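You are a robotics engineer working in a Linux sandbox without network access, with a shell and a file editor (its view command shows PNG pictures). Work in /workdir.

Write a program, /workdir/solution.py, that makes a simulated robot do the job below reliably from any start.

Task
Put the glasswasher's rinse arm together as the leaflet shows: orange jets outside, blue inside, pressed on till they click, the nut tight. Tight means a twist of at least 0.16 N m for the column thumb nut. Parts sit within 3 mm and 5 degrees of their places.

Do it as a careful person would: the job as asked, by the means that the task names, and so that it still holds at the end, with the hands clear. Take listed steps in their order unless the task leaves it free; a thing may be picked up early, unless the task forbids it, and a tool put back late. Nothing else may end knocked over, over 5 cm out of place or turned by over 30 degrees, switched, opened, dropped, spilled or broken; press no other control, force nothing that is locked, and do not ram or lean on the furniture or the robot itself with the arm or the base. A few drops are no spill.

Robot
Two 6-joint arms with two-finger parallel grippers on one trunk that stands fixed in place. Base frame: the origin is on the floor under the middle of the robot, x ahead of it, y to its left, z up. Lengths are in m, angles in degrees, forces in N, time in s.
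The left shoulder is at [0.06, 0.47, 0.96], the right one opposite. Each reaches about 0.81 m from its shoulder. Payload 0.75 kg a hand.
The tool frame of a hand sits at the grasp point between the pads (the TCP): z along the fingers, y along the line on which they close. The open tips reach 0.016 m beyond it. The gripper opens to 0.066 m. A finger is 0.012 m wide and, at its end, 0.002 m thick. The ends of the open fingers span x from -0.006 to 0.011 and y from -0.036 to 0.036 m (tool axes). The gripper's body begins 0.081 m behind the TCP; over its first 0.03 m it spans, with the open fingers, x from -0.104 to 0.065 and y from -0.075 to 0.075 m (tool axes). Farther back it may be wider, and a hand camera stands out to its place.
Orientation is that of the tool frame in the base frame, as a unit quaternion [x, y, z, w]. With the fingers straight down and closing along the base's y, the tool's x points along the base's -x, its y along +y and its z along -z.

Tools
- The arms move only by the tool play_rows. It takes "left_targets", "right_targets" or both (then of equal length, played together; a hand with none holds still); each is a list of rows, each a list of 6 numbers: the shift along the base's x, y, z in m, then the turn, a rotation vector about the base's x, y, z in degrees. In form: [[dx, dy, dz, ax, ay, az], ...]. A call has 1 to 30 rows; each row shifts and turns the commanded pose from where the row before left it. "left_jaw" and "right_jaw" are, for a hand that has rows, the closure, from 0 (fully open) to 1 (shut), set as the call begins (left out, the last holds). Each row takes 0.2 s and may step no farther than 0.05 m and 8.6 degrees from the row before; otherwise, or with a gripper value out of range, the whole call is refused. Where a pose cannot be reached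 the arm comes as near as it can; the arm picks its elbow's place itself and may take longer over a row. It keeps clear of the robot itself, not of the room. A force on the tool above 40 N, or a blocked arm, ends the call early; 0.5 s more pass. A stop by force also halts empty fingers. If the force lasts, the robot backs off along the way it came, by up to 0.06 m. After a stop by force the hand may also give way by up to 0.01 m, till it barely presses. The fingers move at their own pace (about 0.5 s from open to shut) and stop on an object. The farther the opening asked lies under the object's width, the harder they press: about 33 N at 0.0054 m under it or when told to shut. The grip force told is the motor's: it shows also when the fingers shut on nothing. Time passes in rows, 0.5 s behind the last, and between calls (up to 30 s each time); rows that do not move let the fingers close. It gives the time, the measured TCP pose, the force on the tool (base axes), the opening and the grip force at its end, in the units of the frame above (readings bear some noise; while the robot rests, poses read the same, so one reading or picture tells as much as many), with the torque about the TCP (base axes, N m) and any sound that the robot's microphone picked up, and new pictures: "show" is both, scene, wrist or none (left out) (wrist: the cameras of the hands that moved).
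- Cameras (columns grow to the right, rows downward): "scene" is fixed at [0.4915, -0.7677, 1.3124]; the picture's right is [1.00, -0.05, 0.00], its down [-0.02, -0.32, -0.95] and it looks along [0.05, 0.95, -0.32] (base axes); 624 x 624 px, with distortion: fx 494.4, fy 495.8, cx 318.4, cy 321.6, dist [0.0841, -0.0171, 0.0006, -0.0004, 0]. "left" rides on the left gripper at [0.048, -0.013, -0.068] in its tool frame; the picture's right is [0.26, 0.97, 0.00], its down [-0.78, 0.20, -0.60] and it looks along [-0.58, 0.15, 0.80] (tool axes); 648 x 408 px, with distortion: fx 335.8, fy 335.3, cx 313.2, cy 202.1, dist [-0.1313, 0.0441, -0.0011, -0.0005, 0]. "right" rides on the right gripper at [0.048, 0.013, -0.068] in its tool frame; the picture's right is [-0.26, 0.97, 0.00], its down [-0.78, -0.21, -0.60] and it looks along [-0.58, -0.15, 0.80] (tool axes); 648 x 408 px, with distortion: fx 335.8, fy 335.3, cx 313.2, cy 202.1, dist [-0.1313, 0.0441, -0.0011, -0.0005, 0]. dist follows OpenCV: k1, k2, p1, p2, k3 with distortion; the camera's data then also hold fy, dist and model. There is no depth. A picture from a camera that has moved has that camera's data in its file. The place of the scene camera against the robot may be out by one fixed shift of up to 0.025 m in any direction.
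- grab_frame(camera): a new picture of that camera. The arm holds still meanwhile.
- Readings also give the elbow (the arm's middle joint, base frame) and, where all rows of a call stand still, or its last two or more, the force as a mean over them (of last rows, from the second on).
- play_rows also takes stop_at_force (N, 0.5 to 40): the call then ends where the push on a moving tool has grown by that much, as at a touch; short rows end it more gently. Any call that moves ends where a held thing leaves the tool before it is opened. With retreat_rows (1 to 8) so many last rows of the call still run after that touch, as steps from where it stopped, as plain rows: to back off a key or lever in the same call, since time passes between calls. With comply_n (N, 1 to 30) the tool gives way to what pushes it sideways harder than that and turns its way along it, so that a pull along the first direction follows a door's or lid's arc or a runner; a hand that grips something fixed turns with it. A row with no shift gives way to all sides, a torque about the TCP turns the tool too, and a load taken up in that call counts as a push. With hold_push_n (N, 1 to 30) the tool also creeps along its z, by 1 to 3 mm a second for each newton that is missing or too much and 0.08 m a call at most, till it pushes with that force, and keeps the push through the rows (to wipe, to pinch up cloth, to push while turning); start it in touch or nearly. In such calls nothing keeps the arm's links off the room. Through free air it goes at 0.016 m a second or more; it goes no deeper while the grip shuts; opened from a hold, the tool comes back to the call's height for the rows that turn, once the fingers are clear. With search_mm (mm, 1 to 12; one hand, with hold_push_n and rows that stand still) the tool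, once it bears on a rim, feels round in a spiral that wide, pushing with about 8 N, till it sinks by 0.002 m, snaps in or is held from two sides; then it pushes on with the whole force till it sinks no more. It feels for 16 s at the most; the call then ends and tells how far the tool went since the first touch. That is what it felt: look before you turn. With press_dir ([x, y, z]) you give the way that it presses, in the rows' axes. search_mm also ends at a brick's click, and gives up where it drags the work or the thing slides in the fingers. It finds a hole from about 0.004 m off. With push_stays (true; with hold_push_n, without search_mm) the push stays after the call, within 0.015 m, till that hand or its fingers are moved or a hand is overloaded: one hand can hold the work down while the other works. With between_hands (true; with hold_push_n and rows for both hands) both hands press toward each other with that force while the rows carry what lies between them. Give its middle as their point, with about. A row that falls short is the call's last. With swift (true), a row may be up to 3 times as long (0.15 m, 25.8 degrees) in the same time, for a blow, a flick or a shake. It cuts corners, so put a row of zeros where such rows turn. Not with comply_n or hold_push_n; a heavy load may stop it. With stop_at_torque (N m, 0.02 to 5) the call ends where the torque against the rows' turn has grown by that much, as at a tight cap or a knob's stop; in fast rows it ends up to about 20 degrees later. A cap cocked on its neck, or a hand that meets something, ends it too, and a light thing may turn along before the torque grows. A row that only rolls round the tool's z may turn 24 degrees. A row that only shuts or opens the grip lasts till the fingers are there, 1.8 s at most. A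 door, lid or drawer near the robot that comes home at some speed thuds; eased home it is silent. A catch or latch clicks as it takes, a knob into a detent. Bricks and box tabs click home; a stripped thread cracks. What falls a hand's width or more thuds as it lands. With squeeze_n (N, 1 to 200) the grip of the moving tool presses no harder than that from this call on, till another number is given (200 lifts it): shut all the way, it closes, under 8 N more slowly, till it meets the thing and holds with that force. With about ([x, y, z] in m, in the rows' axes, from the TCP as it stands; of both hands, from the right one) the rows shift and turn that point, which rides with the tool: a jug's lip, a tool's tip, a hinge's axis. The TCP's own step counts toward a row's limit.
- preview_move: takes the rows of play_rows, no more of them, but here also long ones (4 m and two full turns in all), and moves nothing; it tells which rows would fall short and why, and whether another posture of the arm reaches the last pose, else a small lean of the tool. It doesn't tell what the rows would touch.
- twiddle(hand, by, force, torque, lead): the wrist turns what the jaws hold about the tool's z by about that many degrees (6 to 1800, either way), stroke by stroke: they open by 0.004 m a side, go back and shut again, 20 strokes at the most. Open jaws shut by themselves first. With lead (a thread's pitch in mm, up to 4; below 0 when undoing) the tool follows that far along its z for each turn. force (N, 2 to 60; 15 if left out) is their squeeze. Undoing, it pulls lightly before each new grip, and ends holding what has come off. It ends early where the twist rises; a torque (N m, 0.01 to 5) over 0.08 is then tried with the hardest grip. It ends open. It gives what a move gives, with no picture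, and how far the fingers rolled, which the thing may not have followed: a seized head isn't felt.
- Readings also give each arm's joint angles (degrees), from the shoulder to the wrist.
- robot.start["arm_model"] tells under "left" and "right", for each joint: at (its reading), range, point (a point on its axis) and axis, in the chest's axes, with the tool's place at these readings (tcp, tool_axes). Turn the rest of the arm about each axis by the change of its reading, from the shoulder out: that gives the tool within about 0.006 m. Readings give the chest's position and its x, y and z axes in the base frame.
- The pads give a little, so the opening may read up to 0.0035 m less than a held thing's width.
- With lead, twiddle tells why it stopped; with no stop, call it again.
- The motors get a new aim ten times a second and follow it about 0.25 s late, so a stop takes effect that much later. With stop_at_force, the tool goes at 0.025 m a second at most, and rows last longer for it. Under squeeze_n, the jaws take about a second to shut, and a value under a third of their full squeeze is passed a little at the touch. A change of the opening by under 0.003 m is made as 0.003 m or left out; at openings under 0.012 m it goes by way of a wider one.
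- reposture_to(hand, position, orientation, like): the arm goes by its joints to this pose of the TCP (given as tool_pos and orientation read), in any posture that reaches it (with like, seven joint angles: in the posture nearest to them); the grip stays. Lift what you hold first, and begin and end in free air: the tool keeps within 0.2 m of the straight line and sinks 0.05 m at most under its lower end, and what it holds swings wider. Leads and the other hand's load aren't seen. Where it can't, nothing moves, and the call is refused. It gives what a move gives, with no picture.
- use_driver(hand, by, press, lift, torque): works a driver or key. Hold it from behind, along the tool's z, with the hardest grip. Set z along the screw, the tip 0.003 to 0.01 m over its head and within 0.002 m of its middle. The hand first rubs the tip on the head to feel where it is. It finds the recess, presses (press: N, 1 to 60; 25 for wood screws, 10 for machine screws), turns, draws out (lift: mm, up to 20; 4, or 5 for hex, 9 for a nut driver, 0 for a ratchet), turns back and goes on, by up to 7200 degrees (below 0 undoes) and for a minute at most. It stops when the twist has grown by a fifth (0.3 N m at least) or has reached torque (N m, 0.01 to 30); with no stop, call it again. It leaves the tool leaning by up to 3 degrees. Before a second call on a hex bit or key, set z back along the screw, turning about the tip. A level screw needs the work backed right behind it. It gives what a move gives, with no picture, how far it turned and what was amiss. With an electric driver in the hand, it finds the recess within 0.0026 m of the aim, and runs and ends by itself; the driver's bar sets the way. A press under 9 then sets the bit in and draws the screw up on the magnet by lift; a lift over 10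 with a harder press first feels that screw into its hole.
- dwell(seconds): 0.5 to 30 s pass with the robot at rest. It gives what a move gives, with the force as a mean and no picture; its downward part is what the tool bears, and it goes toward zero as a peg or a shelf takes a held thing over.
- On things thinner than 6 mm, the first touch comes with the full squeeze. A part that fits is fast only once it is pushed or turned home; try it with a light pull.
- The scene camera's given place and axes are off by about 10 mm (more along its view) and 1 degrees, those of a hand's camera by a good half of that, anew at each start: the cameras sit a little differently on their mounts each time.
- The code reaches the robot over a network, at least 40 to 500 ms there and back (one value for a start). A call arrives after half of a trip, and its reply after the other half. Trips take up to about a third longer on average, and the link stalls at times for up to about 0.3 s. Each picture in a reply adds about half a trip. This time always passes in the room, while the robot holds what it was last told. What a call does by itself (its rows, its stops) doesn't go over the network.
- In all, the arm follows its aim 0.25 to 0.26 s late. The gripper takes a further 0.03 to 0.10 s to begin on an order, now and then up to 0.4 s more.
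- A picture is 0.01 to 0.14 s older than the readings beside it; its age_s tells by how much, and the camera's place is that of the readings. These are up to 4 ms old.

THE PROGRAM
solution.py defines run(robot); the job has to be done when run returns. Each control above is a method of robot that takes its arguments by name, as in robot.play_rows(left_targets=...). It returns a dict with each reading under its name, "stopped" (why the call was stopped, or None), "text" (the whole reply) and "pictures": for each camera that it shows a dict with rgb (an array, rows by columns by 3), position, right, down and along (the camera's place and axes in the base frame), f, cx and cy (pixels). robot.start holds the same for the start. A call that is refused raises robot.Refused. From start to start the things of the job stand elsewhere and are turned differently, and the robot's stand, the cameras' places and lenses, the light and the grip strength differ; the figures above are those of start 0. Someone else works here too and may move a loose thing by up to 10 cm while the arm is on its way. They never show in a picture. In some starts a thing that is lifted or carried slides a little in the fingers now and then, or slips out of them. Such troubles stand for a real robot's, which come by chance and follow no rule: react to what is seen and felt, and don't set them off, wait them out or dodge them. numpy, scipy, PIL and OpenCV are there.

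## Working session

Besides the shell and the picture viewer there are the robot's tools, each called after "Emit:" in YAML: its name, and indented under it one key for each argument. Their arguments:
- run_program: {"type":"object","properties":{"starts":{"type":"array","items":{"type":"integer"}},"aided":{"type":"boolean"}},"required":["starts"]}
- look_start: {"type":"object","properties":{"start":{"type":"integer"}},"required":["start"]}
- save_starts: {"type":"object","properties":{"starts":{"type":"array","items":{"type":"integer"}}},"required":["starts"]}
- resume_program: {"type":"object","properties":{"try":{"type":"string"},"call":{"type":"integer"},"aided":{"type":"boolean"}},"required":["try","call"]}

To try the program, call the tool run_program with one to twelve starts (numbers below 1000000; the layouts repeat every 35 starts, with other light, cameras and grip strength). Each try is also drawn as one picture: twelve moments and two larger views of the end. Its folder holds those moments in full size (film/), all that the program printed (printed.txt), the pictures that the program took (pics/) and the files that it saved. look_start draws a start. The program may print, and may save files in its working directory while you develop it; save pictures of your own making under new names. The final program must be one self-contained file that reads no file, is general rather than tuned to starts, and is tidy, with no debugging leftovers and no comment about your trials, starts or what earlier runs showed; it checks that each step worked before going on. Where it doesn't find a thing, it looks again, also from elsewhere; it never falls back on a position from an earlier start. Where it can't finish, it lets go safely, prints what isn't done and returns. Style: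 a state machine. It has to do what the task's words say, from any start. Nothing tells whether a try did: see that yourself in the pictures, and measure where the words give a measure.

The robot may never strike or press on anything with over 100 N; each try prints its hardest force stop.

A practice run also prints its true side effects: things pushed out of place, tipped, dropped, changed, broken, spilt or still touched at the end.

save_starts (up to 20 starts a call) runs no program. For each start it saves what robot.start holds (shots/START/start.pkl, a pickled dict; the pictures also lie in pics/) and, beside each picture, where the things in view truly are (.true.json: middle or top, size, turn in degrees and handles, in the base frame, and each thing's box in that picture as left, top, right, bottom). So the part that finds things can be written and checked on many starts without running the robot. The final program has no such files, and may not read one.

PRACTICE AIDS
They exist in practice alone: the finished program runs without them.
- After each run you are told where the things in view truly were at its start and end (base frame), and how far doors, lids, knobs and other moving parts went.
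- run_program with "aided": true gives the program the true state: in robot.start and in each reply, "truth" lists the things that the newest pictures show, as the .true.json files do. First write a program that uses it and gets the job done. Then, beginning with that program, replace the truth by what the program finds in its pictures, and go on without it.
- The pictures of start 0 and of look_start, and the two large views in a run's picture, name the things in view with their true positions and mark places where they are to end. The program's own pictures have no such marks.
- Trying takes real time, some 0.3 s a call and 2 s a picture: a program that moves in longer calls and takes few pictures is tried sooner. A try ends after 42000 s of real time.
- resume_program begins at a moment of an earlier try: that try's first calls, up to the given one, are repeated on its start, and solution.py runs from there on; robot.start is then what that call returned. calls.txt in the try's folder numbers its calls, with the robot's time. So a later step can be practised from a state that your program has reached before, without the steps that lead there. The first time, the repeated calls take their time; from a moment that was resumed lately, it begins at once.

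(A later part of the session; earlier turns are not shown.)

View /workdir/dev/m.png

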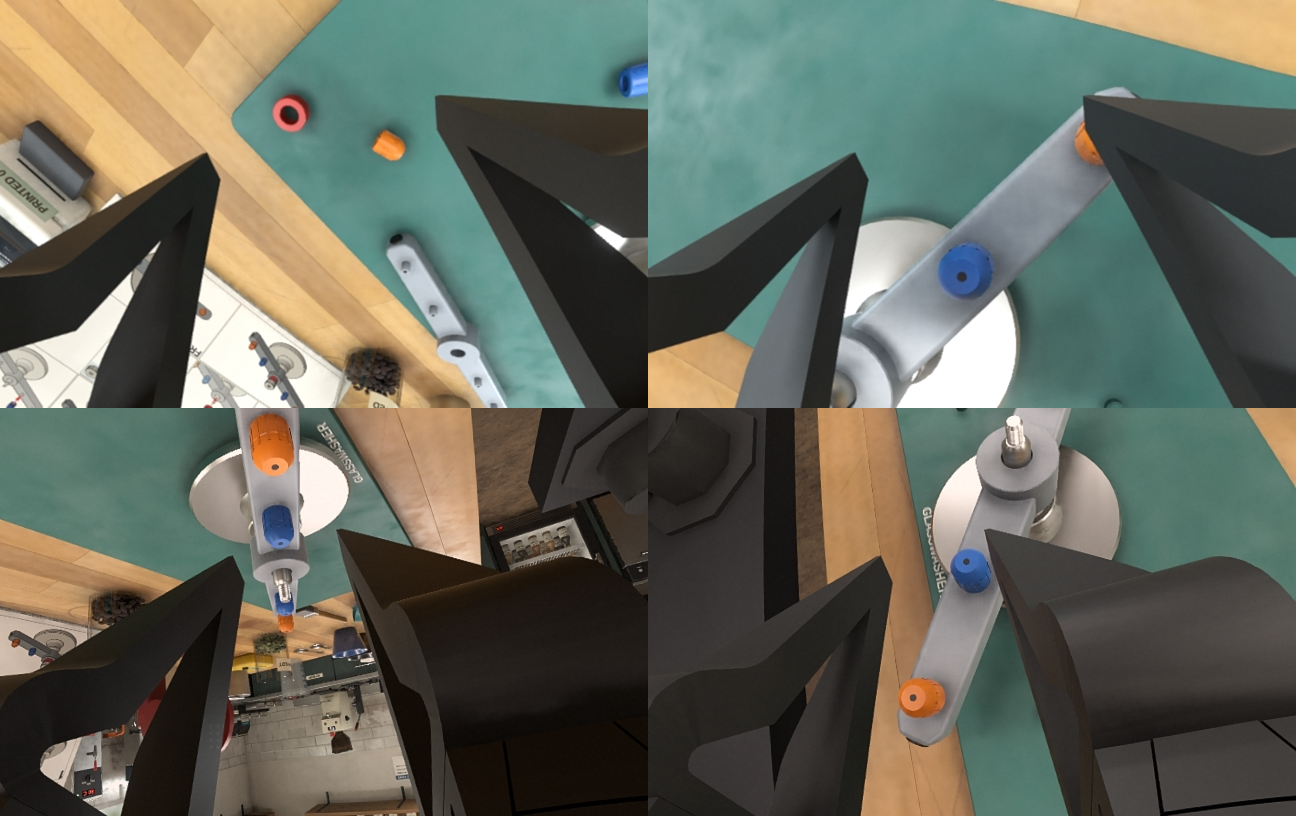

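```bash
cd /workdir && for d in runs/02[3456]_*; do n=$(grep -c "== press_home" $d/log.txt); c=$(grep -c "not clicked" $d/log.txt); f=$(grep -c "limit at 40" $d/log.txt); echo -n "$(basename $d):$n/$c/$f  "; done; echo; diff <(sed -n '/def set_jet/,/def set_nut/p' src_025/90_job.py) <(sed -n '/def set_jet/,/def set_nut/p' src/90_job.py) | head -150; grep -n "JET" src/50_shapes.py
```

```text
023_start1:1/0/0  023_start14:1/0/0  023_start19:0/0/0  023_start20:1/0/0  023_start21:8/4/12  023_start30:1/0/0  023_start31:0/0/0  023_start32:0/0/0  023_start6:1/0/0  023_start8:1/0/0  024_start350:1/0/0  024_start352:1/0/0  024_start357:1/0/0  024_start360:2/1/0  024_start362:1/0/0  024_start365:1/0/0  024_start373:0/0/0  024_start374:1/0/0  024_start375:1/0/2  024_start379:1/0/0  024_start383:0/0/0  024_start384:0/0/0  025_start373:0/0/0  025_start384:0/0/0  025_start388:1/0/0  025_start389:0/0/0  025_start390:0/0/0  025_start394:1/0/0  025_start396:1/0/0  025_start398:1/0/0  025_start401:1/0/0  025_start402:0/0/0  025_start403:0/0/0  025_start407:1/0/0  026_start403:2/1/3  026_start411:5/4/0  026_start412:1/0/0  026_start413:1/0/0  026_start414:0/0/0  026_start415:0/0/0  026_start416:0/0/0  026_start417:0/0/0  026_start418:1/0/0  026_start419:0/0/0  026_start420:0/0/0  026_start421:0/0/0  
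24c24
<                 self.press([hand], wanted)
---
>                 self.press({hand: point}, wanted, GIVE[abs(x) > 0.1])
33,36c33,35
<     def press(self, hands, wanted):
<         """Presses ever harder on the jets in these hands, till so many are latched or the column begins to tip."""
<         starts = {hand: hand.q + hand.middle + hand.sense * LAG_HALF_BAND for hand in hands}
<         lopsided = abs(sum(hand.load.part.spigot for hand in hands)) > 0.1
---
>     def press(self, points, wanted, give):
>         """Presses ever harder with a point of one hand or both, till so many jets are latched or the work gives way."""
>         starts = {hand: hand.q + hand.middle + hand.sense * LAG_HALF_BAND for hand in points}
40,43c39,42
<             self.send_both({hand: [start + self.pushing(hand, -force * UP, hand.load.hold[:3, 3])]
<                             for hand, start in starts.items()}, rest=2)
<             heights.append([(hand.pose @ hand.load.hold)[2, 3] for hand in hands])
<             return np.subtract(heights[0], heights[-1]).max()
---
>             self.send_both({hand: [starts[hand] + self.pushing(hand, -force * UP, point)]
>                             for hand, point in points.items()}, rest=2)
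>             heights.append(np.mean([carry(hand.pose, point)[2] for hand, point in points.items()]))
>             return heights[0] - heights[-1]
45,47c44,46
<         for force in range(9, 34, 3):
<             if self.rig.latched >= wanted or push(force) > (2 if lopsided else 7) * MM or \
<                     max(np.linalg.norm(hand.force) for hand in hands) > 34:
---
>         for force in range(9, 40, 3):
>             if self.rig.latched >= wanted or push(force) > give or \
>                     max(np.linalg.norm(hand.force) for hand in points) > HARDEST_PRESS:
53c52
<         """Takes the two jets of one colour, one in each hand, and presses on both at once to keep the column level."""
---
>         """Presses with the fingertips on both jets of one colour at once, so that the column stays level."""
61c60
<         obstacles = scene.obstacles(*jets)
---
>         obstacles, tools, points = scene.obstacles(*jets), {}, {}
65c64
<             self.part = jets[index]
---
>             self.part, hand = jets[index], choice.hand
67,73c66,82
<             if not (np.isfinite(choice.cost) and self.grasp(choice)):
<                 raise Setback(f'the {self.part.name} could not be gripped on its spigot')
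<         self.press([choice.hand for choice in choices.values()], self.rig.latched + self.unlatched())
<         self.let_go({choice.hand: choice.opening for choice in choices.values()})
<         for choice in choices.values():
<             self.hand = choice.hand
<             self.follow(self.hand, self.hand.path_up(0.03))
---
>             tools[hand] = self.approach(choice) if np.isfinite(choice.cost) else None
>             if tools[hand] is None:
>                 raise Setback(f'no finger can be set on the {self.part.name}')
>             points[hand], above = carry(choice.hold, UP * JET.high), shifted(tools[hand], UP * 7 * MM)
>             self.set_jaws(hand, 0)
>             self.glide(hand, shifted(above, UP * 5 * MM))
>             self.glide(hand, above, 0.025)
>             self.settle(hand, above, 0.7 * MM, points[hand], 3 * MM)
>             hand.posted = True
>         for depth in np.arange(0, 13 * MM, 4 * MM):
>             self.glide_both({hand: shifted(tool, -UP * depth) for hand, tool in tools.items()}, 0.025)
>             if np.mean([(hand.pose - tool)[2, 3] for hand, tool in tools.items()]) + depth > 2.5 * MM:
>                 break
>         self.press(points, self.rig.latched + self.unlatched(), GIVE[len(tools) == 1])
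>         self.glide_both({hand: shifted(hand.pose, UP * 0.02) for hand in tools}, 0.06)
>         for hand in tools:
>             hand.posted = False
135:JET = Shape(Turned([(0, 0), (4.2, 0, SOFT), (4.2, -10), (7.9, -10), (8.1, 5, SOFT), (5, 10), (1.4, 10),
```

```bash
cd /workdir && cat src/70_planning.py
```

```text
# ------------------------------------------------------------------ keeping clear of things

def finger_points(corners):
    """Points on both fingers while they are shut, and the way that each moves as they open."""
    return np.vstack(both_fingers(corners, 0)), np.repeat([-0.5, 0.5], len(corners))


def along_finger(fractions):
    sections = np.vstack([FINGER_TIP + t * (FINGER_KNUCKLE - FINGER_TIP) for t in fractions])
    return np.vstack([sections, (sections[::2] + sections[1::2]) / 2])


def box_points(middle, size, tilt=0):
    """Points over the faces of a box, at most 20 mm apart; its middle and size are in mm, its tilt is about y."""
    grid = np.array(list(itertools.product(*(np.linspace(-1, 1, math.ceil(edge / 20) + 1) for edge in size))))
    return (grid[np.abs(grid).max(1) == 1] * size / 2 @ rot_y(tilt * DEG).T + middle) * MM


def body_points():
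    """The hand behind its fingers: their rail, a housing on one side, the camera on the other, and the wrist."""
    points = np.vstack([box_points((0, 0, -86), (40, 152, 20)), box_points((-87, 0, -114), (48, 46, 30), 25),
                        box_points((-42, 0, -115), (40, 36, 20)), box_points((46, 0, -82), (40, 54, 20)),
                        box_points((0, 0, -170), (60, 60, 100))])
    return points, np.zeros(len(points))


HAND_POINTS = (body_points(), finger_points(along_finger((0, 0.1, 0.2))),
               finger_points(np.vstack([along_finger(np.linspace(0.33, 1, 6)), FINGER_ROOT])))
# Margins are kept beside and below the hand's body, its fingertips and the rest of its fingers. Those below zero
# let the sloping fingers graze what they pass. Spare is how much wider than a part the fingers open.
TRANSIT = np.array([(22, 15), (14, 12), (14, 12)]) * MM
Room = collections.namedtuple('Room', 'spare margins')
ROOMY = Room(16 * MM, np.array([(16, 12), (4, -2), (6, 3)]) * MM)
TIGHT = Room(9 * MM, np.array([(8, 5), (2, -3), (3, 0)]) * MM)
SNUG = Room(6 * MM, np.array([(6, 4), (0, -3), (0, 0)]) * MM)
GRAZING = Room(5 * MM, np.array([(6, 4), (-2, -3), (0, 0)]) * MM)
WEDGING = Room(5 * MM, np.array([(6, 4), (-6, -4), (-4, 0)]) * MM)
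# Pairs of the least room that a grasp must have and the room that it should have, from the usual to the last resort.
ROOMS = [(TIGHT, ROOMY), (GRAZING, SNUG), (WEDGING, GRAZING)]


def arm_chunks(side, q):
    """Convex sets of points that cover a hand and its forearm, with room to spare."""
    tool, joints, _ = chain(side, q)
    box = np.array(list(itertools.product((-1, 1), repeat=3)))
    body, tips, fingers = (carry(tool, points) for points, _ in HAND_POINTS)
    forearm = np.linspace(joints[4], joints[2], 5)
    groups = [(np.vstack([tips, fingers]), 0.02), (body, 0.02)] + [(pair, 0.06) for pair in zip(forearm, forearm[1:])]
    return [(np.array(points)[:, None] + spare * box).reshape(-1, 3) for points, spare in groups]


class Obstacles:
    """A map of how high things stand."""

    def __init__(self, heights):
        self.heights = heights
        self.widened = {}

    def with_arm(self, side, q):
        """The same map with an arm in it."""
        heights = self.heights.copy()
        stamp(heights, arm_chunks(side, q), frame())
        return Obstacles(heights)

    def under(self, points, aside=0.0):
        """The greatest height within some distance of each point; the least, if that distance is below zero."""
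        cells = round(aside / CELL)
        if cells not in self.widened:
            kernel = cv2.getStructuringElement(cv2.MORPH_ELLIPSE, (2 * abs(cells) + 1,) * 2)
            self.widened[cells] = (cv2.erode if cells < 0 else cv2.dilate)(self.heights, kernel)
        return self.widened[cells][cells_of(points)]

    def clear(self, tools, openings, margins, load=None):
        """For each tool pose, whether the hand and its load (points in tool axes) keep these margins."""
        groups = list(zip(HAND_POINTS, margins))
        if load is not None:
            groups.append(((load, np.zeros(len(load))), margins[1]))
        openings = np.broadcast_to(openings, len(tools))
        clear = np.ones(len(tools), bool)
        for (points, spread), (aside, below) in groups:
            local = np.c_[points, np.ones(len(points)), spread].astype(np.float32)
            for batch in np.array_split(np.flatnonzero(clear), clear.sum() // 2000 + 1):
                axes = np.dstack([tools[batch, :3], tools[batch, :3, 1] * openings[batch, None]]).astype(np.float32)
                world = local @ axes.transpose(0, 2, 1)
                clear[batch] = (world[..., 2] > self.under(world, aside) + below).all(1)
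        return clear


def find_route(hand, goal, obstacles, opening, load=None):
    """Corners in joint space of a free way to the goal, rising first and coming down last; None if there is none."""
    def clear(a, b, margins):
        way = np.linspace(a, b, 2 + int(np.abs(b - a).max() / (1.5 * DEG)))
        return obstacles.clear(np.array([hand.pose_at(q) for q in way]), opening, margins, load).all()

    rises = np.radians([0, 3, 6, 10, 15, 22])
    starts, ends = ([a for a in rises if clear(lifted(q, a), lifted(q, a), TRANSIT)] for q in (hand.q, goal))
    for up, down in sorted(itertools.product(starts, ends), key=lambda pair: sum(pair) + max(pair)):
        if clear(lifted(hand.q, up), lifted(goal, down), TRANSIT):
            return [lifted(hand.q, up)] * int(up > 0) + [lifted(goal, down)] + [goal] * int(down > 0)
    return None


# ------------------------------------------------------------------ ways to hold the parts

TURNS = np.radians(np.arange(0, 360, 15))
FLIP = frame(rot_x(math.pi))


def hold_of(pitch, past, x=3.4, height=0.0, twist=0.0):
    """A part's pose in the tool frame. The fingers lean against its axis by pitch and reach past its middle (mm)."""
    axes = attitude(twist * DEG, pitch * DEG)
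    return inverse(frame(axes, UP * height * MM - axes @ [x * MM, 0, FINGER_TIP[0, 2] - past * MM]))


def pitch_of(hold):
    """How far the fingers lean against the axis of the part that they hold."""
    return np.arctan2(-hold[..., 0, 2], -hold[..., 2, 2])


class Grips:
    """The ways to hold one shape: its poses in the tool frame, its width in each, and the turns that leave it alike."""

    def __init__(self, holds, widths, turns, pitches, flips=False, twist=90):
        self.holds = np.array(holds)
        self.widths = np.broadcast_to(np.array(widths) * MM, len(holds))
        self.alike = np.array([frame(rot_z(a)) @ flip for a in turns for flip in [np.eye(4), FLIP][:1 + flips]])
        self.pitches, self.flips, self.twist = np.radians(pitches), flips, twist * DEG

    def tools(self, poses, holds):
        """The tool's pose for each pose of the part, each hold and each turn."""
        return poses[:, None, None] @ self.alike @ np.linalg.inv(holds)[:, None]

    def mountable(self, holds, spare=0.0):
        pitch, twist = pitch_of(holds), np.arcsin(np.clip(np.abs(holds[..., 1, 0]), 0, 1))
        upright = (pitch > self.pitches[0] - spare) & (pitch < self.pitches[1] + spare)
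        return upright & (np.abs(holds[..., 1, 2]) < 0.3) & (twist <= self.twist + spare)


def shallow_hold(pitch, **where):
    """A hold on something flat, which keeps the fingertips above what it lies on."""
    return hold_of(pitch, np.interp(abs(pitch), [0, 30, 45, 60, 90], [3.2, 1.7, 1.7, 3, 5]), **where)


def washer_grips(width):
    return Grips([shallow_hold(p) for p in np.arange(-82.5, 91, 7.5)], width, TURNS, (-31, 38), flips=True)


ALL_PITCHES = np.arange(-172.5, 181, 7.5)
END_TO_END = [frame(rot_x(a * DEG), [3.4 * MM, 0, 11 * MM]) for a in (-90, 90)]
ASTRIDE_BAR = [hold_of(p, 7.7, height=16, twist=t) for p in np.arange(-22.5, 38, 7.5) for t in (-20, 0, 20)]
ABOVE_BAR = [shallow_hold(p, height=22.6, twist=t) for p in range(-45, 46, 15) for t in range(45, 136, 15)]
GRIPS = {
    COLUMN: Grips([hold_of(p, 8, height=52) for p in np.arange(-30, 38, 7.5)], 14.6, TURNS, (-31, 38)),
    RING: washer_grips(34),
    COLLAR: washer_grips(25.8),
    ARM: Grips(ASTRIDE_BAR + ABOVE_BAR, 42, (0, math.pi), (-23, 38), twist=25),
    JET: Grips([hold_of(p, 5.2) for p in ALL_PITCHES] + END_TO_END, [16] * len(ALL_PITCHES) + [20, 20], TURNS, (-53, 23)),
    NUT: Grips([hold_of(p, 5) if p else hold_of(0, 5.7, x=0.4) for p in ALL_PITCHES], 29.6, TURNS, (-1, 1))}


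# ------------------------------------------------------------------ choosing a hand and a grasp

JOINT_SPARE, COMFORT = np.radians([[3, 3, 9, 3, 1.5, 3], [10, 10, 22, 20, 7, 12]])
RESTAGE = 25.0
Choice = collections.namedtuple('Choice', 'cost hand tool opening hold width seat')


def posture_costs(q):
    """Grows as joints come near the ends of their ranges; infinite where no room is left for corrections."""
    room = np.minimum(q - JOINT_MIN, JOINT_MAX - q)
    return np.where((room > JOINT_SPARE).all(-1), 10 * (np.clip(1 - room / COMFORT, 0, 1) ** 2).sum(-1), np.inf)


def travel_costs(hand, q):
    """Grows with the way to go, and near the postures in which something has just gone wrong."""
    costs = np.abs(q - hand.q).max(-1) / (80 * DEG)
    costs += sum(7 * np.exp(-(np.abs(q - other).max(-1) / (25 * DEG)) ** 2) for other in hand.shunned)
    return np.nan_to_num(costs, nan=np.inf, posinf=np.inf)


def hover_over(tools):
    """Where a hand waits above a grasp, with the place in view between its fingers."""
    return shifted(tools, 25 * MM * UP - 28 * MM * tools[..., :3, 2])


def grasp_costs(hand, obstacles, tools, widths, others, slack=0.0, rooms=ROOMS[0]):
    """What each tool pose costs a hand, and how far it may open there.

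    The function others gives further poses that it must be able to take on its way there.
    """
    shape, (least, ample) = tools.shape[:-2], rooms
    tools, widths = tools.reshape(-1, 4, 4), np.broadcast_to(widths, shape).ravel()
    costs, openings = np.full(len(tools), np.inf), widths + least.spare
    live = np.flatnonzero((np.abs(tools[:, 2, 1]) < 0.5) & (tools[:, 2, 2] < -0.49))
    costs[live] = posture_costs(hand.joints_for(tools[live]))
    live = live[np.isfinite(costs[live])]
    for further in others(tools[live]):
        costs[live] = np.maximum(costs[live], posture_costs(hand.joints_for(further)))
    live = live[np.isfinite(costs[live])]
    live = live[obstacles.clear(tools[live], openings[live], least.margins + slack)]
    live = live[np.all([obstacles.clear(way, openings[live], least.margins) for way in others(tools[live])], 0)]
    roomy = obstacles.clear(tools[live], widths[live] + ample.spare, ample.margins + slack)
    openings[live[roomy]] = widths[live[roomy]] + ample.spare
    total = np.full(len(tools), np.inf)
    total[live] = costs[live] + 6 * ~roomy + 6 * (1 + tools[live, 2, 2]) + 25 * np.abs(tools[live, 2, 1])
    return total.reshape(shape), openings.reshape(shape)


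class Seat:
    """Where a part belongs: its pose there, how far it slides down to it, and what it slides onto."""
    GAP = 20 * MM
    SLACK = np.array([(0, 7), (0, -3), (0, -3)]) * MM

    def __init__(self, pose, slide, spigot=None, cost=0.0):
        self.pose, self.slide, self.spigot, self.cost = pose, slide, spigot, cost

    def lookout(self, hand, tools, shape):
        """The tool's pose above the seat and to one side, so that the part doesn't hide what it goes onto."""
        pitch = np.arcsin(-tools[..., 2, 0, None]) / DEG
        ahead, aside = np.interp(pitch, [-52, -30, 0, 15, 38], [35, 22, 24, 14, -3]), 0
        if shape is ARM:
            ahead, aside = -10 - 1.37 * pitch, -55 * np.sign(hand.mount[1, 3])
        offset = aside * tools[..., :3, 1] - ahead * unit(tools[..., :3, 0] * [1, 1, 0])
        return shifted(tools, UP * (self.slide + self.GAP) + offset * MM)


def stage_poses(shape, board, obstacles):
    """Poses in which a part could be laid down on free spots of the board or just in front of it, and their costs."""
    xs, ys = np.linspace(-0.26, 0.26, 14), np.r_[-BOARD_SIZE[1] / 2 - 0.031, np.linspace(-0.102, 0.08, 5)]
    spots = carry(board.pose, [(x, y, 0) for x in xs for y in ys])
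    off_board = board.beyond(spots) > 0
    spots[:, 2] = np.where(off_board, TABLE, BOARD)
    free = obstacles.under(spots, min(shape.radius, 0.02) + 0.012) < spots[:, 2] + 2 * MM
    ways = [(frame(), 0)]
    if shape in (JET, NUT):
        ways += [(frame(lying(math.pi / 2, a)), 20 * (shape is NUT)) for a in TURNS[::1 if shape is JET else 3]]
    if shape in (RING, COLLAR):
        ways += [(frame(lying(40 * DEG, a)), 12) for a in TURNS[::3]]
    if shape is ARM:
        ways = [(frame(rot_z(a)), 10) for a in TURNS[:12]]
    poses = np.array([shifted(way, spots[free][k] - UP * carry(way, shape.skin)[:, 2].min())
                      for way, _ in ways for k in range(free.sum())]).reshape(-1, 4, 4)
    costs = np.concatenate([cost + 4.0 * off_board[free] for _, cost in ways])
    skin = shape.skin[::len(shape.skin) // 60 + 1]
    world = skin @ poses[:, :3, :3].transpose(0, 2, 1) + poses[:, None, :3, 3]
    fits = (world[..., 2] > obstacles.under(world, 0.01) - 2 * MM).all(1)
    return poses[fits], costs[fits]


class Planner:
    """Finds the cheapest way to bring a part to one of its seats: at once, or by laying it down and taking it anew."""

    def __init__(self, hands, board, obstacles, shape, seats):
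        self.hands, self.board, self.obstacles, self.shape, self.seats = hands, board, obstacles, shape, seats
        self.grips = GRIPS[shape]

    def at_rest(self, hand, poses, holds, widths, rooms=ROOMS[0]):
        tools = self.grips.tools(poses, holds)
        costs, openings = grasp_costs(hand, self.obstacles, tools, widths[:, None], lambda t: [hover_over(t)], 0, rooms)
        return tools, costs + 6 * np.abs(holds[:, 1, 2:3]), openings

    def at_seat(self, hand, seat, holds, widths):
        def way_there(tools):
            return [shifted(tools, UP * (seat.slide + 8 * MM)), seat.lookout(hand, tools, self.shape)]

        tools = self.grips.tools(seat.pose[None], holds)[0]
        costs, openings = grasp_costs(hand, self.obstacles, tools, widths[:, None], way_there, seat.SLACK)
        costs += seat.cost + 4 * np.clip(pitch_of(holds) / (45 * DEG) + 0.3, 0, None)[:, None] ** 2
        if self.shape is NUT:
            costs += np.nan_to_num(np.abs(hand.joints_for(tools)[..., 5] - STROKE[0]) / (10 * DEG))
        return tools, costs, openings

    def direct(self):
        """Per hand and hold, what it costs to go straight to the best seat."""
        grips = self.grips
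        can = grips.mountable(grips.holds)
        costs = np.full((len(self.hands), len(can)), np.inf)
        for row, hand in zip(costs, self.hands):
            for seat in self.seats:
                row[can] = np.minimum(row[can], self.at_seat(hand, seat, grips.holds[can], grips.widths[can])[1].min(1))
        return costs

    def staged(self):
        """The stage poses, what the rest of the way costs from each, and the same per hand and hold."""
        poses, extra = stage_poses(self.shape, self.board, self.obstacles)
        extra += 12 * np.linalg.norm(poses[:, :2, 3] - self.seats[0].pose[:2, 3], axis=1)
        grasps = np.full((len(self.hands), len(poses), len(self.grips.holds)), np.inf)
        for (h, hand), first in itertools.product(enumerate(self.hands), range(0, len(poses), 50)):
            batch = slice(first, first + 50)
            grasps[h, batch] = self.at_rest(hand, poses[batch], self.grips.holds, self.grips.widths)[1].min(2)
        onward = self.direct
        for _ in range(3):
            resting = RESTAGE + extra + (grasps + onward[:, None]).min((0, 2))
            onward = np.minimum(self.direct, (grasps + resting[:, None]).min(1, initial=np.inf))
        return poses, resting, onward

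    def best_pick(self, pose, onward, rooms):
        choices, holds, widths = [], self.grips.holds, self.grips.widths
        for hand, rest in zip(self.hands, onward):
            tools, costs, openings = (a[0] for a in self.at_rest(hand, pose[None], holds, widths, rooms))
            costs = costs + rest[:, None] + travel_costs(hand, hand.joints_for(tools))
            best = np.unravel_index(costs.argmin(), costs.shape)
            choices.append(Choice(costs[best], hand, tools[best], openings[best], holds[best[0]], widths[best[0]], None))
        return min(choices, key=lambda choice: choice.cost)

    def pick(self, pose, roughly=False, rooms=ROOMS[0]):
        """The best grasp of the part where it lies. Roughly: taking it that laying it down would always help."""
        hoped = self.best_pick(pose, np.minimum(self.direct, self.direct.min() + RESTAGE + 8), rooms)
        if roughly or not np.isfinite(hoped.cost) or self.best_pick(pose, self.direct, rooms).cost <= hoped.cost:
            return hoped
        return self.best_pick(pose, self.staged[2], rooms)

    def place(self, hand, hold, width, may_mount):
        """The best place to bring the part that a hand holds."""
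        def best_of(tools, costs, openings, seat=None):
            costs = costs + travel_costs(hand, hand.joints_for(tools))
            best = np.unravel_index(costs.argmin(), costs.shape)
            return Choice(costs[best], hand, tools[best], openings[best], hold, width, seat)

        holds, widths = hold[None], np.array([width])
        choices = [best_of(*self.at_seat(hand, seat, holds, widths), seat) for seat in self.seats if may_mount]
        if not any(choice.cost < self.direct.min() + RESTAGE + 10 for choice in choices):
            poses, resting, _ = self.staged
            if len(poses):
                tools, costs, openings = self.at_rest(hand, poses, holds, widths)
                choices.append(best_of(tools, costs + np.minimum(resting, 1000)[:, None, None], openings))
        return min(choices, key=lambda choice: choice.cost, default=None)


def cheapest(hand, obstacles, shape, pose, holds, others, extra=lambda tools: 0):
    """The best grasp, out of some holds, of a part that stays on its stand."""
    grips = GRIPS[shape]
    tools, width = grips.tools(pose[None], holds)[0], grips.widths[0]
    costs, openings = grasp_costs(hand, obstacles, tools, width, others, Seat.SLACK)
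    costs += travel_costs(hand, hand.joints_for(tools)) + extra(tools)
    best = np.unravel_index(costs.argmin(), costs.shape)
    return Choice(costs[best], hand, tools[best], openings[best], holds[best[0]], width, None)


def plan_slide(hands, obstacles, pose, shift):
    """The grasp by which the column is best slid over the board: with one finger behind its shaft."""
    choices = [cheapest(hand, obstacles, COLUMN, pose, GRIPS[COLUMN].holds,
                        lambda tools: [hover_over(tools), shifted(tools, shift), shifted(tools, shift + 0.06 * UP)],
                        lambda tools: 8 * (1 - (tools[..., :3, 1] @ unit(shift)) ** 2)) for hand in hands]
    return min(choices, key=lambda choice: choice.cost)


def swung(tools, pivot, angle):
    """The poses, turned about the upright line through a point."""
    return frame(rot_z(angle), pivot - rot_z(angle) @ pivot) @ tools


def plan_turn(hands, obstacles, pose, angle):
    """The grasp of its hub by which the mounted rinse arm is best turned through an angle."""
    def arc(tools):
        return [swung(tools, pose[:3, 3], share * angle) for share in np.linspace(0, 1, 7)]

    def leaps(hand, tools):
        steps = np.abs(np.diff([hand.joints_for(way) for way in arc(tools)], axis=0)).max((0, -1))
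        return np.where(steps < 50 * DEG, 3 * steps, np.inf)

    holds = np.array([hold for hold in ASTRIDE_BAR if pitch_of(hold) < 25 * DEG])
    choices = [cheapest(hand, obstacles, ARM, pose, holds,
                        lambda tools: [hover_over(tools), *arc(tools), shifted(arc(tools)[-1], 0.045 * UP)],
                        functools.partial(leaps, hand)) for hand in hands]
    return min(choices, key=lambda choice: choice.cost)


def plan_ease(hands, obstacles, shape, seat):
    """The pose in which the fingertips, one on each side of the column, rest on a part that is on its seat."""
    holds = np.array([hold_of(pitch, 0, height=shape.high / MM) for pitch in (-15, 0, 15)])
    choices = [cheapest(hand, obstacles, COLUMN, seat.pose, holds,
                        lambda tools: [shifted(tools, UP * (seat.slide + seat.GAP))]) for hand in hands]
    return min(choices, key=lambda choice: choice.cost)


def plan_press(hands, obstacles, pose):
    """The best pose in which the shut fingers stand on top of a mounted jet, with the lower corner of their tips."""
    holds = np.array([hold_of(pitch, 0, np.interp(pitch, [-15, 15], [-0.5, 7.3]), JET.high / MM)
                      for pitch in np.arange(-52.5, 38, 7.5)])
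    choices = [cheapest(hand, obstacles, JET, pose, holds, lambda tools: [hover_over(tools)]) for hand in hands]
    return min(choices, key=lambda choice: choice.cost)


def plan_pair(hands, obstacles, poses):
    """Presses on two mounted jets at once, by the index of their poses, the one at the longer reach first; or None."""
    reaches = [[np.linalg.norm(pose[:3, 3] - SHOULDERS[hand.side]) for hand in hands] for pose in poses]
    hands = hands if np.trace(reaches) < np.trace(reaches[::-1]) else hands[::-1]
    choices = {}
    for k in sorted((0, 1), key=lambda k: -np.linalg.norm(poses[k][:3, 3] - SHOULDERS[hands[k].side])):
        choice = plan_press([hands[k]], obstacles, poses[k])
        if not np.isfinite(choice.cost):
            return None
        obstacles = obstacles.with_arm(choice.hand.side, choice.hand.joints_for(choice.tool))
        choices[k] = choice
    return choices


def look_pose(hands, obstacles, point, distance, earlier=(), near=None):
    """A hand and its joint readings for a steep, free view of a point, from elsewhere than some earlier eyes."""
    axes = np.array([attitude(yaw, pitch) for yaw in TURNS for pitch in np.radians([-30, -15, 0, 15, 30, 45])])
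    options = []
    for hand in hands:
        ray = unit(hand.mount[:3, 2] + UP * np.interp(distance, [0.15, 0.25], [0.9, 0.2]))
        eyes = point - distance * axes @ ray
        tools = np.array([frame(a, eye - a @ hand.mount[:3, 3]) for a, eye in zip(axes, eyes)])
        q = hand.joints_for(tools)
        sight = point + np.linspace(0.15, 1, 30)[:, None] * (eyes - point)[:, None]
        costs = posture_costs(q) + 15 * (1 + (axes @ ray)[:, 2]) + travel_costs(hand, q)
        costs += 20 * (sight[..., 2] < obstacles.under(sight, 0.012)).any(1)
        costs += np.where(obstacles.clear(tools, FULL_OPENING, TRANSIT), 0, np.inf)
        costs += sum(25 * np.exp(-(np.linalg.norm(eyes - eye, axis=1) / 0.08) ** 2) for eye in earlier)
        if near is not None:
            costs += np.nan_to_num(np.abs(q - near).max(1)) / (40 * DEG)
        options.append((costs.min(), hand, q[costs.argmin()]))
    cost, hand, q = min(options, key=lambda option: option[0])
    return (hand, q) if np.isfinite(cost) else (None, None)
```

```bash
cd /workdir && diff src_025/70_planning.py src/70_planning.py; diff src_025/80_moving.py src/80_moving.py; diff src_025/30_hand.py src/30_hand.py; sed -n '/def set_jet/,/def set_nut/p' src_025/90_job.py
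```

```text
370a371,378
> def plan_ease(hands, obstacles, shape, seat):
>     """The pose in which the fingertips, one on each side of the column, rest on a part that is on its seat."""
>     holds = np.array([hold_of(pitch, 0, height=shape.high / MM) for pitch in (-15, 0, 15)])
>     choices = [cheapest(hand, obstacles, COLUMN, seat.pose, holds,
>                         lambda tools: [shifted(tools, UP * (seat.slide + seat.GAP))]) for hand in hands]
>     return min(choices, key=lambda choice: choice.cost)
> 
> 
372,373c380,382
<     """The best grasp of a mounted jet."""
<     holds = np.array([hold_of(pitch, 5.2) for pitch in np.arange(-60, 38, 7.5)])
---
>     """The best pose in which the shut fingers stand on top of a mounted jet, with the lower corner of their tips."""
>     holds = np.array([hold_of(pitch, 0, np.interp(pitch, [-15, 15], [-0.5, 7.3]), JET.high / MM)
>                       for pitch in np.arange(-52.5, 38, 7.5)])
379c388
<     """Grasps of two mounted jets at once, by the index of their poses, the one at the longer reach first; or None."""
---
>     """Presses on two mounted jets at once, by the index of their poses, the one at the longer reach first; or None."""
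62a63,67
>     def glide_both(self, tools, speed):
>         done = self.rig.follow({hand: self.straight(hand, tool, speed) for hand, tool in tools.items()}, free=False)
>         for hand in tools:
>             self.outcome(hand, done, False)
> 
70c75
<         """Takes a hand to joint readings by a free way. The other hand is parked, unless it holds a mounted part."""
---
>         """Takes a hand to joint readings by a free way. The other hand is parked, unless it has to stay."""
154,160c159,163
<     def let_go(self, openings):
<         """Opens some hands while what is left of their push is taken off, so that they never pull on what they held."""
<         for hand in openings:
<             hand.load = None
<         done = self.rig.play({hand: [hand.q + hand.middle] for hand in openings}, openings, rest=2, squeeze_n=200)
<         for hand in openings:
<             self.outcome(hand, done, False)
---
>     def let_go(self, hand, opening):
>         """Opens a hand while what is left of its push is taken off, so that it never pulls on what it held."""
>         hand.load = None
>         done = self.rig.play({hand: [hand.q + hand.middle]}, {hand: opening}, rest=2, squeeze_n=200)
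>         self.outcome(hand, done, False)
33a34
>         self.posted = False
70,71c71,72
<         """Whether the hand holds a part that sits on its seat."""
<         return bool(self.load and self.load.part.mounted)
---
>         """Whether the hand has to stay where it is: it waits over a jet, or holds a part that sits on its seat."""
>         return self.posted or bool(self.load and self.load.part.mounted)
    def set_jet(self):
        """Puts a jet over its spigot and presses it on."""
        part, hand, scene, choice = self.part, self.hand, self.scene, self.choice
        x, tool, seat, wanted = choice.seat.spigot, choice.tool, choice.seat, self.rig.latched + 1
        for attempt, peck in enumerate(PECKS):
            view, instead = self.look_over_seat(tool, seat)
            if instead:
                return instead
            sighted = sight_spigot(view, scene, x)
            place = scene.seat_of(JET, x)[:3, 3] if sighted is None else sighted
            hold, outward = hand.load.hold, level(scene.yaw) * np.sign(x)
            point = hold[:3, 3]
            tool = aligned(tool, hold, UP + outward * ARM_PLAY, place + outward * 0.4 * MM + peck)
            if sighted is None and attempt == 0:
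                continue
            above = shifted(tool, UP * (seat.slide + 6 * MM))
            self.glide(hand, shifted(above, UP * 6 * MM))
            self.glide(hand, above, 0.025)
            self.settle(hand, above, 0.6 * MM, point, 3 * MM)
            sunk = -abs(x) * ARM_PLAY
            heights = np.arange(seat.slide - 3 * MM, sunk - 8 * MM, -4 * MM)
            if self.lower(hand, tool, heights, point) < sunk + 5 * MM or self.rig.latched >= wanted:
                scene.mount(part, x)
                self.press([hand], wanted)
                return functools.partial(self.verify, self.release(choice.opening, 0.03))
            self.glide(hand, shifted(above, UP * 6 * MM), free=False)
        raise Setback(f'the {part.name} would not go over its spigot')

    def unlatched(self):
        """How many of the mounted jets have yet to click."""
        return max(0, sum(map(len, self.scene.jets())) - self.rig.latched - self.unheard)

    def press(self, hands, wanted):
        """Presses ever harder on the jets in these hands, till so many are latched or the column begins to tip."""
        starts = {hand: hand.q + hand.middle + hand.sense * LAG_HALF_BAND for hand in hands}
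        lopsided = abs(sum(hand.load.part.spigot for hand in hands)) > 0.1
        heights = []

        def push(force):
            self.send_both({hand: [start + self.pushing(hand, -force * UP, hand.load.hold[:3, 3])]
                            for hand, start in starts.items()}, rest=2)
            heights.append([(hand.pose @ hand.load.hold)[2, 3] for hand in hands])
            return np.subtract(heights[0], heights[-1]).max()

        for force in range(9, 34, 3):
            if self.rig.latched >= wanted or push(force) > (2 if lopsided else 7) * MM or \
                    max(np.linalg.norm(hand.force) for hand in hands) > 34:
                break
        if len(heights) > 1:
            push(9)

    def press_home(self):
        """Takes the two jets of one colour, one in each hand, and presses on both at once to keep the column level."""
        scene, pairs = self.scene, self.scene.jets()
        jets = pairs[self.presses // 2 % len(pairs)]
        self.part = jets[self.presses % 2]
        self.presses += 1
        if self.presses > MOST_PRESSES:
            self.unheard, self.presses = self.unheard + self.unlatched(), 0
            return self.choose
        obstacles = scene.obstacles(*jets)
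        choices = plan_pair(self.hands, obstacles, [jet.pose for jet in jets]) or \
            {jets.index(self.part): plan_press(self.hands, obstacles, self.part.pose)}
        for index, choice in choices.items():
            self.part = jets[index]
            self.part.done = False
            if not (np.isfinite(choice.cost) and self.grasp(choice)):
                raise Setback(f'the {self.part.name} could not be gripped on its spigot')
        self.press([choice.hand for choice in choices.values()], self.rig.latched + self.unlatched())
        self.let_go({choice.hand: choice.opening for choice in choices.values()})
        for choice in choices.values():
            self.hand = choice.hand
            self.follow(self.hand, self.hand.path_up(0.03))
        scene.restack()
        if self.unlatched():
            raise Setback('a jet has not clicked')
        return self.choose

    def set_nut(self):
```

```bash
cd /workdir && for d in 024_start360 026_start403 026_start411; do echo "### $d"; awk '/^== /{p=($2=="press_home")} p' runs/$d/log.txt | grep -E "PAIR| press |SETBACK|near|set_jaws" | sed 's/the force on the tool passed its limit at 40 N (the readings are from after the stop); the commanded pose is now the measured one/40N/; s/ q\[[-0-9 ]*\] seat None//g' | cut -c1-170 | head -70; done
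```

```text
### 024_start360
     PAIR ['right cost 1.0 hold p15 at [315 42 988] yaw 60 pitch 15 open 32', 'left cost 0.5 hold p-7 at [490 220 988] yaw 60 pitch -8 open 32']
     near [315.4 44.3 989.0] t0.0 d [0.2 2.7 1.5 0.0 0.0 -0.0] s0.78 n62   TRUE [306 44 989] y-150 t0
  190 398s r set_jaws  r3 [315.7 44.9 1000.3] F[-2 -5 -0] w14.8   
     near [491.3 219.4 989.1] t0.0 d [0.9 -0.4 1.5 0.0 0.0 -0.0] s0.79 n61   TRUE [484 220 989] y36 t0
  198 410s l set_jaws  r3 [492.0 223.4 996.3] F[11 -5 -0] w14.0   
!! SETBACK a jet has not clicked
     PAIR ['right cost 1.1 hold p15 at [312 45 987] yaw 59 pitch 15 open 32', 'left cost 0.2 hold p-7 at [492 218 987] yaw 119 pitch -8 open 32']
     near [312.4 46.1 989.2] t0.0 d [0.2 1.3 1.9 0.0 0.0 0.0] s0.78 n62   TRUE [304 46 988] y-146 t0
  221 453s r set_jaws  r3 [312.3 47.3 1001.5] F[9 19 3] w14.4   
     near [494.3 217.2 990.4] t0.0 d [2.1 -1.1 3.1 0.0 0.0 -0.0] s0.79 n61   TRUE [487 218 988] y36 t1
  229 466s l set_jaws  r3 [491.9 220.1 996.1] F[4 -2 3] w14.8   
### 026_start403
     PAIR ['right cost 1.0 hold p15 at [313 39 989] yaw 59 pitch 15 open 32', 'left cost 0.7 hold p-7 at [493 213 989] yaw 119 pitch -8 open 32']
     near [312.6 39.1 988.5] t0.0 d [-0.6 0.4 -0.5 0.0 0.0 0.0] s0.85 n63   TRUE [314 36 989] y168 t0
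  221 456s r set_jaws  r3 [312.1 39.2 994.0] F[-8 -15 0] w14.4   
     near [492.8 212.3 993.3] t0.0 d [0.3 -0.6 4.2 0.0 0.0 -0.0] s0.81 n62   TRUE [496 207 994] y135 t2
  226 466s l set_jaws  r3 [490.3 217.2 1003.7] F[9 -3 4] w14.4   
  227 467s l press     r3 [489.5 217.9 1003.1] F[5 -3 12] w14.4  snap 
  227 467s r press     r3 [313.2 38.8 991.5] F[4 8 21] w14.4  snap 
  228 468s l press     r3 [488.9 218.4 1003.6] F[8 -5 19] w14.4   
  228 468s r press     r3 [313.6 38.3 990.9] F[-6 -14 17] w14.4   
  229 469s l press     r3 [488.8 218.7 1003.3] F[0 -0 20] w14.4   
  229 469s r press     r3 [313.8 38.4 990.4] F[6 10 33] w14.4   
  230 471s l press     r3 [488.3 219.1 1004.0] F[-5 1 10] w14.4   
  230 471s r press     r3 [313.9 38.3 990.4] F[-2 -6 16] w14.4   
!! SETBACK a jet has not clicked
     PAIR ['right cost 1.0 hold p15 at [317 36 988] yaw 61 pitch 15 open 32', 'left cost 0.2 hold p-0 at [490 217 988] yaw 61 pitch -0 open 32']
     near [316.2 36.4 987.5] t0.0 d [-0.6 0.1 -0.6 0.0 0.0 0.0] s0.84 n63   TRUE [318 33 988] y171 t0
  250 507s r set_jaws  r3 [316.2 36.9 993.4] F[2 2 2] w14.4   
     near [488.6 217.5 990.5] t0.0 d [-1.3 0.8 2.4 0.0 0.0 -0.0] s0.75 n61   TRUE [492 212 993] y146 t2
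  258 519s l set_jaws  r3 [491.8 221.1 999.5] F[15 -8 2] w14.8   
  259 520s l press     r3 [491.7 221.4 999.6] F[2 0 12] w14.8   
  259 520s r press     r3 [316.6 36.6 991.5] F[4 12 24] w14.4   
  260 522s l press     r3 [491.5 222.0 1000.2] F[10 -6 21] w14.8   
  260 522s r press     r3 [317.1 36.4 991.0] F[5 11 29] w14.4   
  261 523s l press     r3 [491.3 223.0 998.8] F[-2 2 18] w14.8  snap 
  261 523s r press     r3 [318.0 35.6 990.4] F[2 5 29] w14.4  snap 
  262 524s l press     r3 [490.9 223.2 999.2] F[-9 5 8] w14.8   
  262 524s r press     r3 [318.1 35.5 990.5] F[-7 -13 13] w14.4   
!! SETBACK the right hand's move ended early (stopped in row 2 (right hand): 40N)
### 026_start411
     PAIR ['right cost 1.9 hold p30 at [403 73 988] yaw 59 pitch 30 open 32', 'left cost 0.5 hold p-7 at [531 288 988] yaw -121 pitch -8 open 32']
     near [405.0 72.4 988.6] t0.0 d [2.1 -0.5 0.5 0.0 0.0 -0.0] s0.80 n59   TRUE [401 76 989] y154 t0
  252 494s r set_jaws  r3 [403.8 70.4 994.8] F[3 4 1] w14.8   
     near [530.8 288.1 990.7] t0.0 d [-0.3 0.5 2.6 0.0 0.0 -0.0] s0.79 n62   TRUE [524 294 990] y-168 t0
  257 504s l set_jaws  r3 [528.3 284.3 1001.0] F[16 -7 3] w14.8   
  258 505s l press     r3 [528.0 284.6 1000.8] F[8 -3 15] w14.8   
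  258 505s r press     r3 [403.9 70.2 996.8] F[6 10 15] w14.8   
  259 506s l press     r3 [528.3 284.4 1000.6] F[9 -4 20] w14.8   
  259 506s r press     r3 [403.9 70.2 996.6] F[6 10 19] w14.8   
  260 508s l press     r3 [528.2 284.2 1000.6] F[5 -2 22] w14.8   
  260 508s r press     r3 [404.1 70.1 996.5] F[-4 -5 14] w14.8   
  261 509s l press     r3 [527.5 284.3 999.7] F[-4 3 20] w14.8  snap 
  261 509s r press     r3 [404.4 69.7 995.1] F[6 8 24] w14.8  snap 
  262 510s l press     r3 [527.6 284.3 994.7] F[-3 2 22] w14.8   
  262 510s r press     r3 [405.0 69.7 994.6] F[11 17 30] w14.8   
  263 511s l press     r3 [527.6 284.1 995.0] F[-2 1 6] w14.8   
  263 511s r press     r3 [404.0 69.8 994.8] F[9 13 12] w14.8   
!! SETBACK a jet has not clicked
     PAIR ['right cost 1.9 hold p30 at [400 75 988] yaw 57 pitch 30 open 32', 'left cost 0.3 hold p-7 at [537 285 988] yaw -168 pitch -8 open 32']
     near [397.6 73.1 990.6] t0.0 d [-2.2 -2.3 2.3 0.0 0.0 0.0] s0.75 n59   TRUE [396 79 988] y152 t0
  280 546s r set_jaws  r3 [395.7 70.9 1003.9] F[1 2 0] w14.4   
     near [536.8 284.2 988.2] t0.0 d [0.0 -0.3 -0.0 0.0 0.0 -0.0] s0.84 n61   TRUE [530 290 988] y-177 t1
  287 559s l set_jaws  r3 [531.8 283.7 995.3] F[12 -4 1] w14.4   
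  288 560s l press     r3 [531.4 283.7 996.6] F[10 -4 18] w14.4   
  288 560s r press     r3 [395.9 70.3 1004.4] F[11 18 16] w14.4   
  289 562s l press     r3 [531.2 283.7 996.8] F[-4 0 15] w14.4   
  289 562s r press     r3 [396.0 70.0 1004.1] F[1 1 11] w14.4   
  290 563s l press     r3 [530.3 284.2 993.7] F[5 -2 21] w14.0   
  290 563s r press     r3 [396.4 69.7 1003.3] F[0 -2 16] w14.4   
  291 564s l press     r3 [530.0 284.5 993.7] F[-7 2 21] w14.0   
  291 564s r press     r3 [397.1 69.3 1003.2] F[10 19 27] w14.4   
  292 565s l press     r3 [529.9 284.4 993.9] F[-8 3 8] w14.0   
  292 565s r press     r3 [396.9 69.2 1003.4] F[5 8 11] w14.4   
!! SETBACK a jet has not clicked
     PAIR ['right cost 3.7 hold p-45 at [432 125 988] yaw -138 pitch -45 open 32', 'left cost 0.2 hold p-0 at [502 234 988] yaw 72 pitch -0 open 32']
     near [430.8 124.3 990.3] t0.0 d [-0.9 -0.4 1.8 0.0 0.0 0.0] s0.81 n61   TRUE [427 130 988] y125 t0
  313 608s r set_jaws  r3 [423.3 116.6 992.4] F[6 11 1] w14.8   
     near [502.3 233.3 990.2] t0.0 d [-0.1 -0.3 1.8 0.0 0.0 0.0] s0.81 n62   TRUE [496 240 988] y-171 t1
  321 619s l set_jaws  r3 [503.0 236.6 999.6] F[1 -0 1] w14.4   
  322 621s l press     r3 [502.3 237.3 998.6] F[13 -7 16] w14.4   
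  322 621s r press     r3 [424.0 115.8 992.1] F[3 4 11] w14.8   
  323 622s l press     r3 [502.0 237.2 998.8] F[5 -3 18] w14.4   
  323 622s r press     r3 [424.1 115.5 991.9] F[10 18 20] w14.8   
  324 623s l press     r3 [501.9 237.3 998.8] F[4 -3 21] w14.4   
  324 623s r press     r3 [424.3 115.5 991.2] F[10 20 24] w14.8   
  325 624s l press     r3 [501.9 237.2 997.6] F[-3 1 21] w14.4   
  325 624s r press     r3 [424.3 115.0 990.4] F[5 9 24] w14.8   
  326 626s l press     r3 [501.7 236.9 994.4] F[0 -0 23] w14.0   
  326 626s r press     r3 [424.3 114.7 990.2] F[2 5 25] w14.8   
  327 627s l press     r3 [501.8 237.1 994.1] F[11 -6 34] w14.0   
  327 627s r press     r3 [424.5 114.7 990.0] F[8 11 33] w14.8   
  328 629s l press     r4 [501.4 236.8 994.4] F[1 -1 8] w14.0   
  328 629s r press     r4 [423.9 114.5 990.4] F[-2 -5 8] w14.8   
!! SETBACK a jet has not clicked
     PAIR ['right cost 4.1 hold p-45 at [429 127 989] yaw -142 pitch -45 open 32', 'left cost 0.2 hold p-7 at [507 231 989] yaw 128 pitch -8 open 32']
     near [428.2 126.4 990.2] t0.0 d [-1.0 -0.5 1.5 0.0 0.0 0.0] s0.81 n61   TRUE [424 132 988] y115 t0
  351 671s r set_jaws  r3 [419.5 119.2 1000.6] F[-6 -16 -10] w14.4   
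     near [505.8 230.9 987.9] t0.0 d [-1.1 -0.2 -0.8 0.0 0.0 0.0] s0.77 n61   TRUE [500 237 986] y-180 t2
  359 684s l set_jaws  r3 [502.7 234.6 993.0] F[3 -2 1] w15.1   
  360 685s l press     r3 [502.9 234.1 993.4] F[-6 4 17] w14.8   
  360 685s r press     r3 [419.3 118.7 997.9] F[8 16 17] w14.4   
  361 686s l press     r3 [502.7 233.9 993.5] F[1 0 25] w14.8   
  361 686s r press     r3 [419.4 118.6 997.4] F[3 7 17] w14.4   
  362 688s l press     r3 [502.8 233.9 993.4] F[4 -3 31] w14.8   
  362 688s r press     r3 [419.3 118.5 997.2] F[5 8 19] w14.4   
  363 689s l press     r3 [502.8 234.0 993.3] F[-1 0 32] w14.8   
  363 689s r press     r3 [418.6 118.0 995.9] F[7 15 24] w14.4   
  364 690s l press     r3 [502.8 234.1 993.3] F[-9 4 32] w14.8   
  364 690s r press     r3 [417.6 117.3 990.8] F[10 21 30] w14.4   
  365 691s l press     r3 [502.5 234.0 993.1] F[2 -1 21] w14.8   
```

```bash
cd /workdir && d=026_start411; awk '/^== /{p=($2=="press_home")} p' runs/$d/log.txt | grep -E "PAIR| press |SETBACK|near|set_jaws|let_go" | sed 's/ q\[[-0-9 ]*\] seat None//g' | cut -c1-170 | tail -24; echo; grep -E "snap|pop|== set_jet|inplace .* jet" runs/$d/log.txt | cut -c1-150 | head -40
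```

```text
  362 688s l press     r3 [502.8 233.9 993.4] F[4 -3 31] w14.8   
  362 688s r press     r3 [419.3 118.5 997.2] F[5 8 19] w14.4   
  363 689s l press     r3 [502.8 234.0 993.3] F[-1 0 32] w14.8   
  363 689s r press     r3 [418.6 118.0 995.9] F[7 15 24] w14.4   
  364 690s l press     r3 [502.8 234.1 993.3] F[-9 4 32] w14.8   
  364 690s r press     r3 [417.6 117.3 990.8] F[10 21 30] w14.4   
  365 691s l press     r3 [502.5 234.0 993.1] F[2 -1 21] w14.8   
  365 691s r press     r3 [417.3 116.9 991.5] F[8 18 13] w14.4   
  366 693s l let_go    r3 [505.4 238.2 992.8] F[-2 2 0] w31.7   
  366 693s r let_go    r3 [415.1 117.3 992.0] F[-4 -6 -2] w32.4   
!! SETBACK a jet has not clicked
     PAIR ['right cost 1.7 hold p30 at [395 76 988] yaw 55 pitch 30 open 32', 'left cost 0.4 hold p7 at [538 281 988] yaw 10 pitch 8 open 32']
     near [395.4 74.1 988.1] t0.0 d [0.3 -1.4 -0.3 0.0 0.0 -0.0] s0.82 n60   TRUE [392 79 988] y150 t0
  387 731s r set_jaws  r3 [393.9 72.9 1000.2] F[3 6 -1] w15.1   
     near [536.7 280.3 989.8] t0.0 d [-1.4 -0.2 1.4 0.0 0.0 -0.0] s0.82 n62   TRUE [531 286 988] y166 t0
  397 745s l set_jaws  r3 [539.7 280.7 997.8] F[-5 2 -0] w14.8   
  398 746s l press     r3 [539.9 281.0 995.9] F[-6 3 16] w14.4   
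  398 746s r press     r3 [394.4 73.3 1003.2] F[2 4 14] w15.1   
  399 747s l press     r3 [539.7 280.7 995.5] F[0 1 22] w14.4  snap 
  399 747s r press     r3 [394.4 73.3 1002.1] F[7 13 20] w14.8  snap 
  400 748s l press     r3 [539.7 280.6 995.5] F[-10 4 14] w14.4   
  400 748s r press     r3 [394.3 73.2 1002.2] F[-4 -5 7] w14.8   
  401 750s l let_go    r3 [538.9 281.5 991.9] F[-9 5 -5] w31.7   
  401 750s r let_go    r3 [394.4 72.6 997.7] F[-8 -13 -6] w32.0   

== set_jet blue jet t=168 cpu=53
  103 199s l press     r3 [430.1 127.5 988.8] F[-4 1 20] w14.8  snap 
     inplace blue jet True d [-0.1 0.2 0.8] s0.81 n62 c0.93   TRUE [434 128 988] y131 t0
== set_jet blue jet t=300 cpu=68
  158 315s l press     r3 [503.1 231.5 990.9] F[3 -1 16] w14.8  snap 
     inplace blue jet True d [0.1 0.0 0.2] s0.80 n62 c0.94   TRUE [506 234 988] y178 t0
== set_jet orange jet t=341 cpu=69
     inplace orange jet True d [-0.1 0.3 1.6] s0.85 n61 c0.86   TRUE [381 91 989] y141 t0
== set_jet orange jet t=451 cpu=81
     inplace orange jet True d [-0.3 0.1 1.2] s0.80 n60 c0.81   TRUE [525 293 989] y-169 t0
  261 509s l press     r3 [527.5 284.3 999.7] F[-4 3 20] w14.8  snap 
  261 509s r press     r3 [404.4 69.7 995.1] F[6 8 24] w14.8  snap 
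     inplace orange jet True d [0.0 0.0 -0.0] s0.86 n61 c0.88   TRUE [396 79 988] y152 t0
     inplace orange jet True d [0.0 -0.1 0.4] s0.86 n61 c0.84   TRUE [530 290 989] y-176 t0
     inplace orange jet True d [-0.0 0.0 0.2] s0.82 n61 c0.85   TRUE [395 79 988] y151 t0
     inplace orange jet True d [-0.0 0.0 0.4] s0.90 n61 c0.87   TRUE [529 290 989] y169 t0
     inplace blue jet True d [-0.2 0.1 0.1] s0.86 n61 c0.93   TRUE [424 132 988] y115 t0
     inplace blue jet True d [-0.2 -0.1 -0.2] s0.83 n61 c0.93   TRUE [501 237 988] y180 t0
     inplace blue jet True d [-0.0 0.1 0.1] s0.87 n61 c0.92   TRUE [425 128 988] y113 t0
     inplace blue jet True d [-0.3 -0.2 0.2] s0.80 n61 c0.94   TRUE [498 236 988] y-177 t0
  399 747s l press     r3 [539.7 280.7 995.5] F[0 1 22] w14.4  snap 
  399 747s r press     r3 [394.4 73.3 1002.1] F[7 13 20] w14.8  snap 
     inplace orange jet True d [-0.0 0.0 -0.0] s0.81 n61 c0.85   TRUE [390 80 988] y150 t0
     inplace orange jet True d [-0.1 0.1 0.9] s0.83 n61 c0.86   TRUE [532 285 988] y173 t0
     inplace blue jet True d [-0.0 0.0 0.1] s0.88 n61 c0.91   TRUE [423 129 988] y112 t0
     inplace blue jet True d [-0.1 0.0 -0.1] s0.84 n60 c0.90   TRUE [498 236 988] y-178 t0
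     inplace orange jet True d [-0.1 -0.1 0.2] s0.85 n63 c0.79   TRUE [389 80 988] y150 t0
     inplace orange jet True d [-0.0 -0.1 -0.1] s0.84 n62 c0.81   TRUE [532 285 988] y173 t0
```

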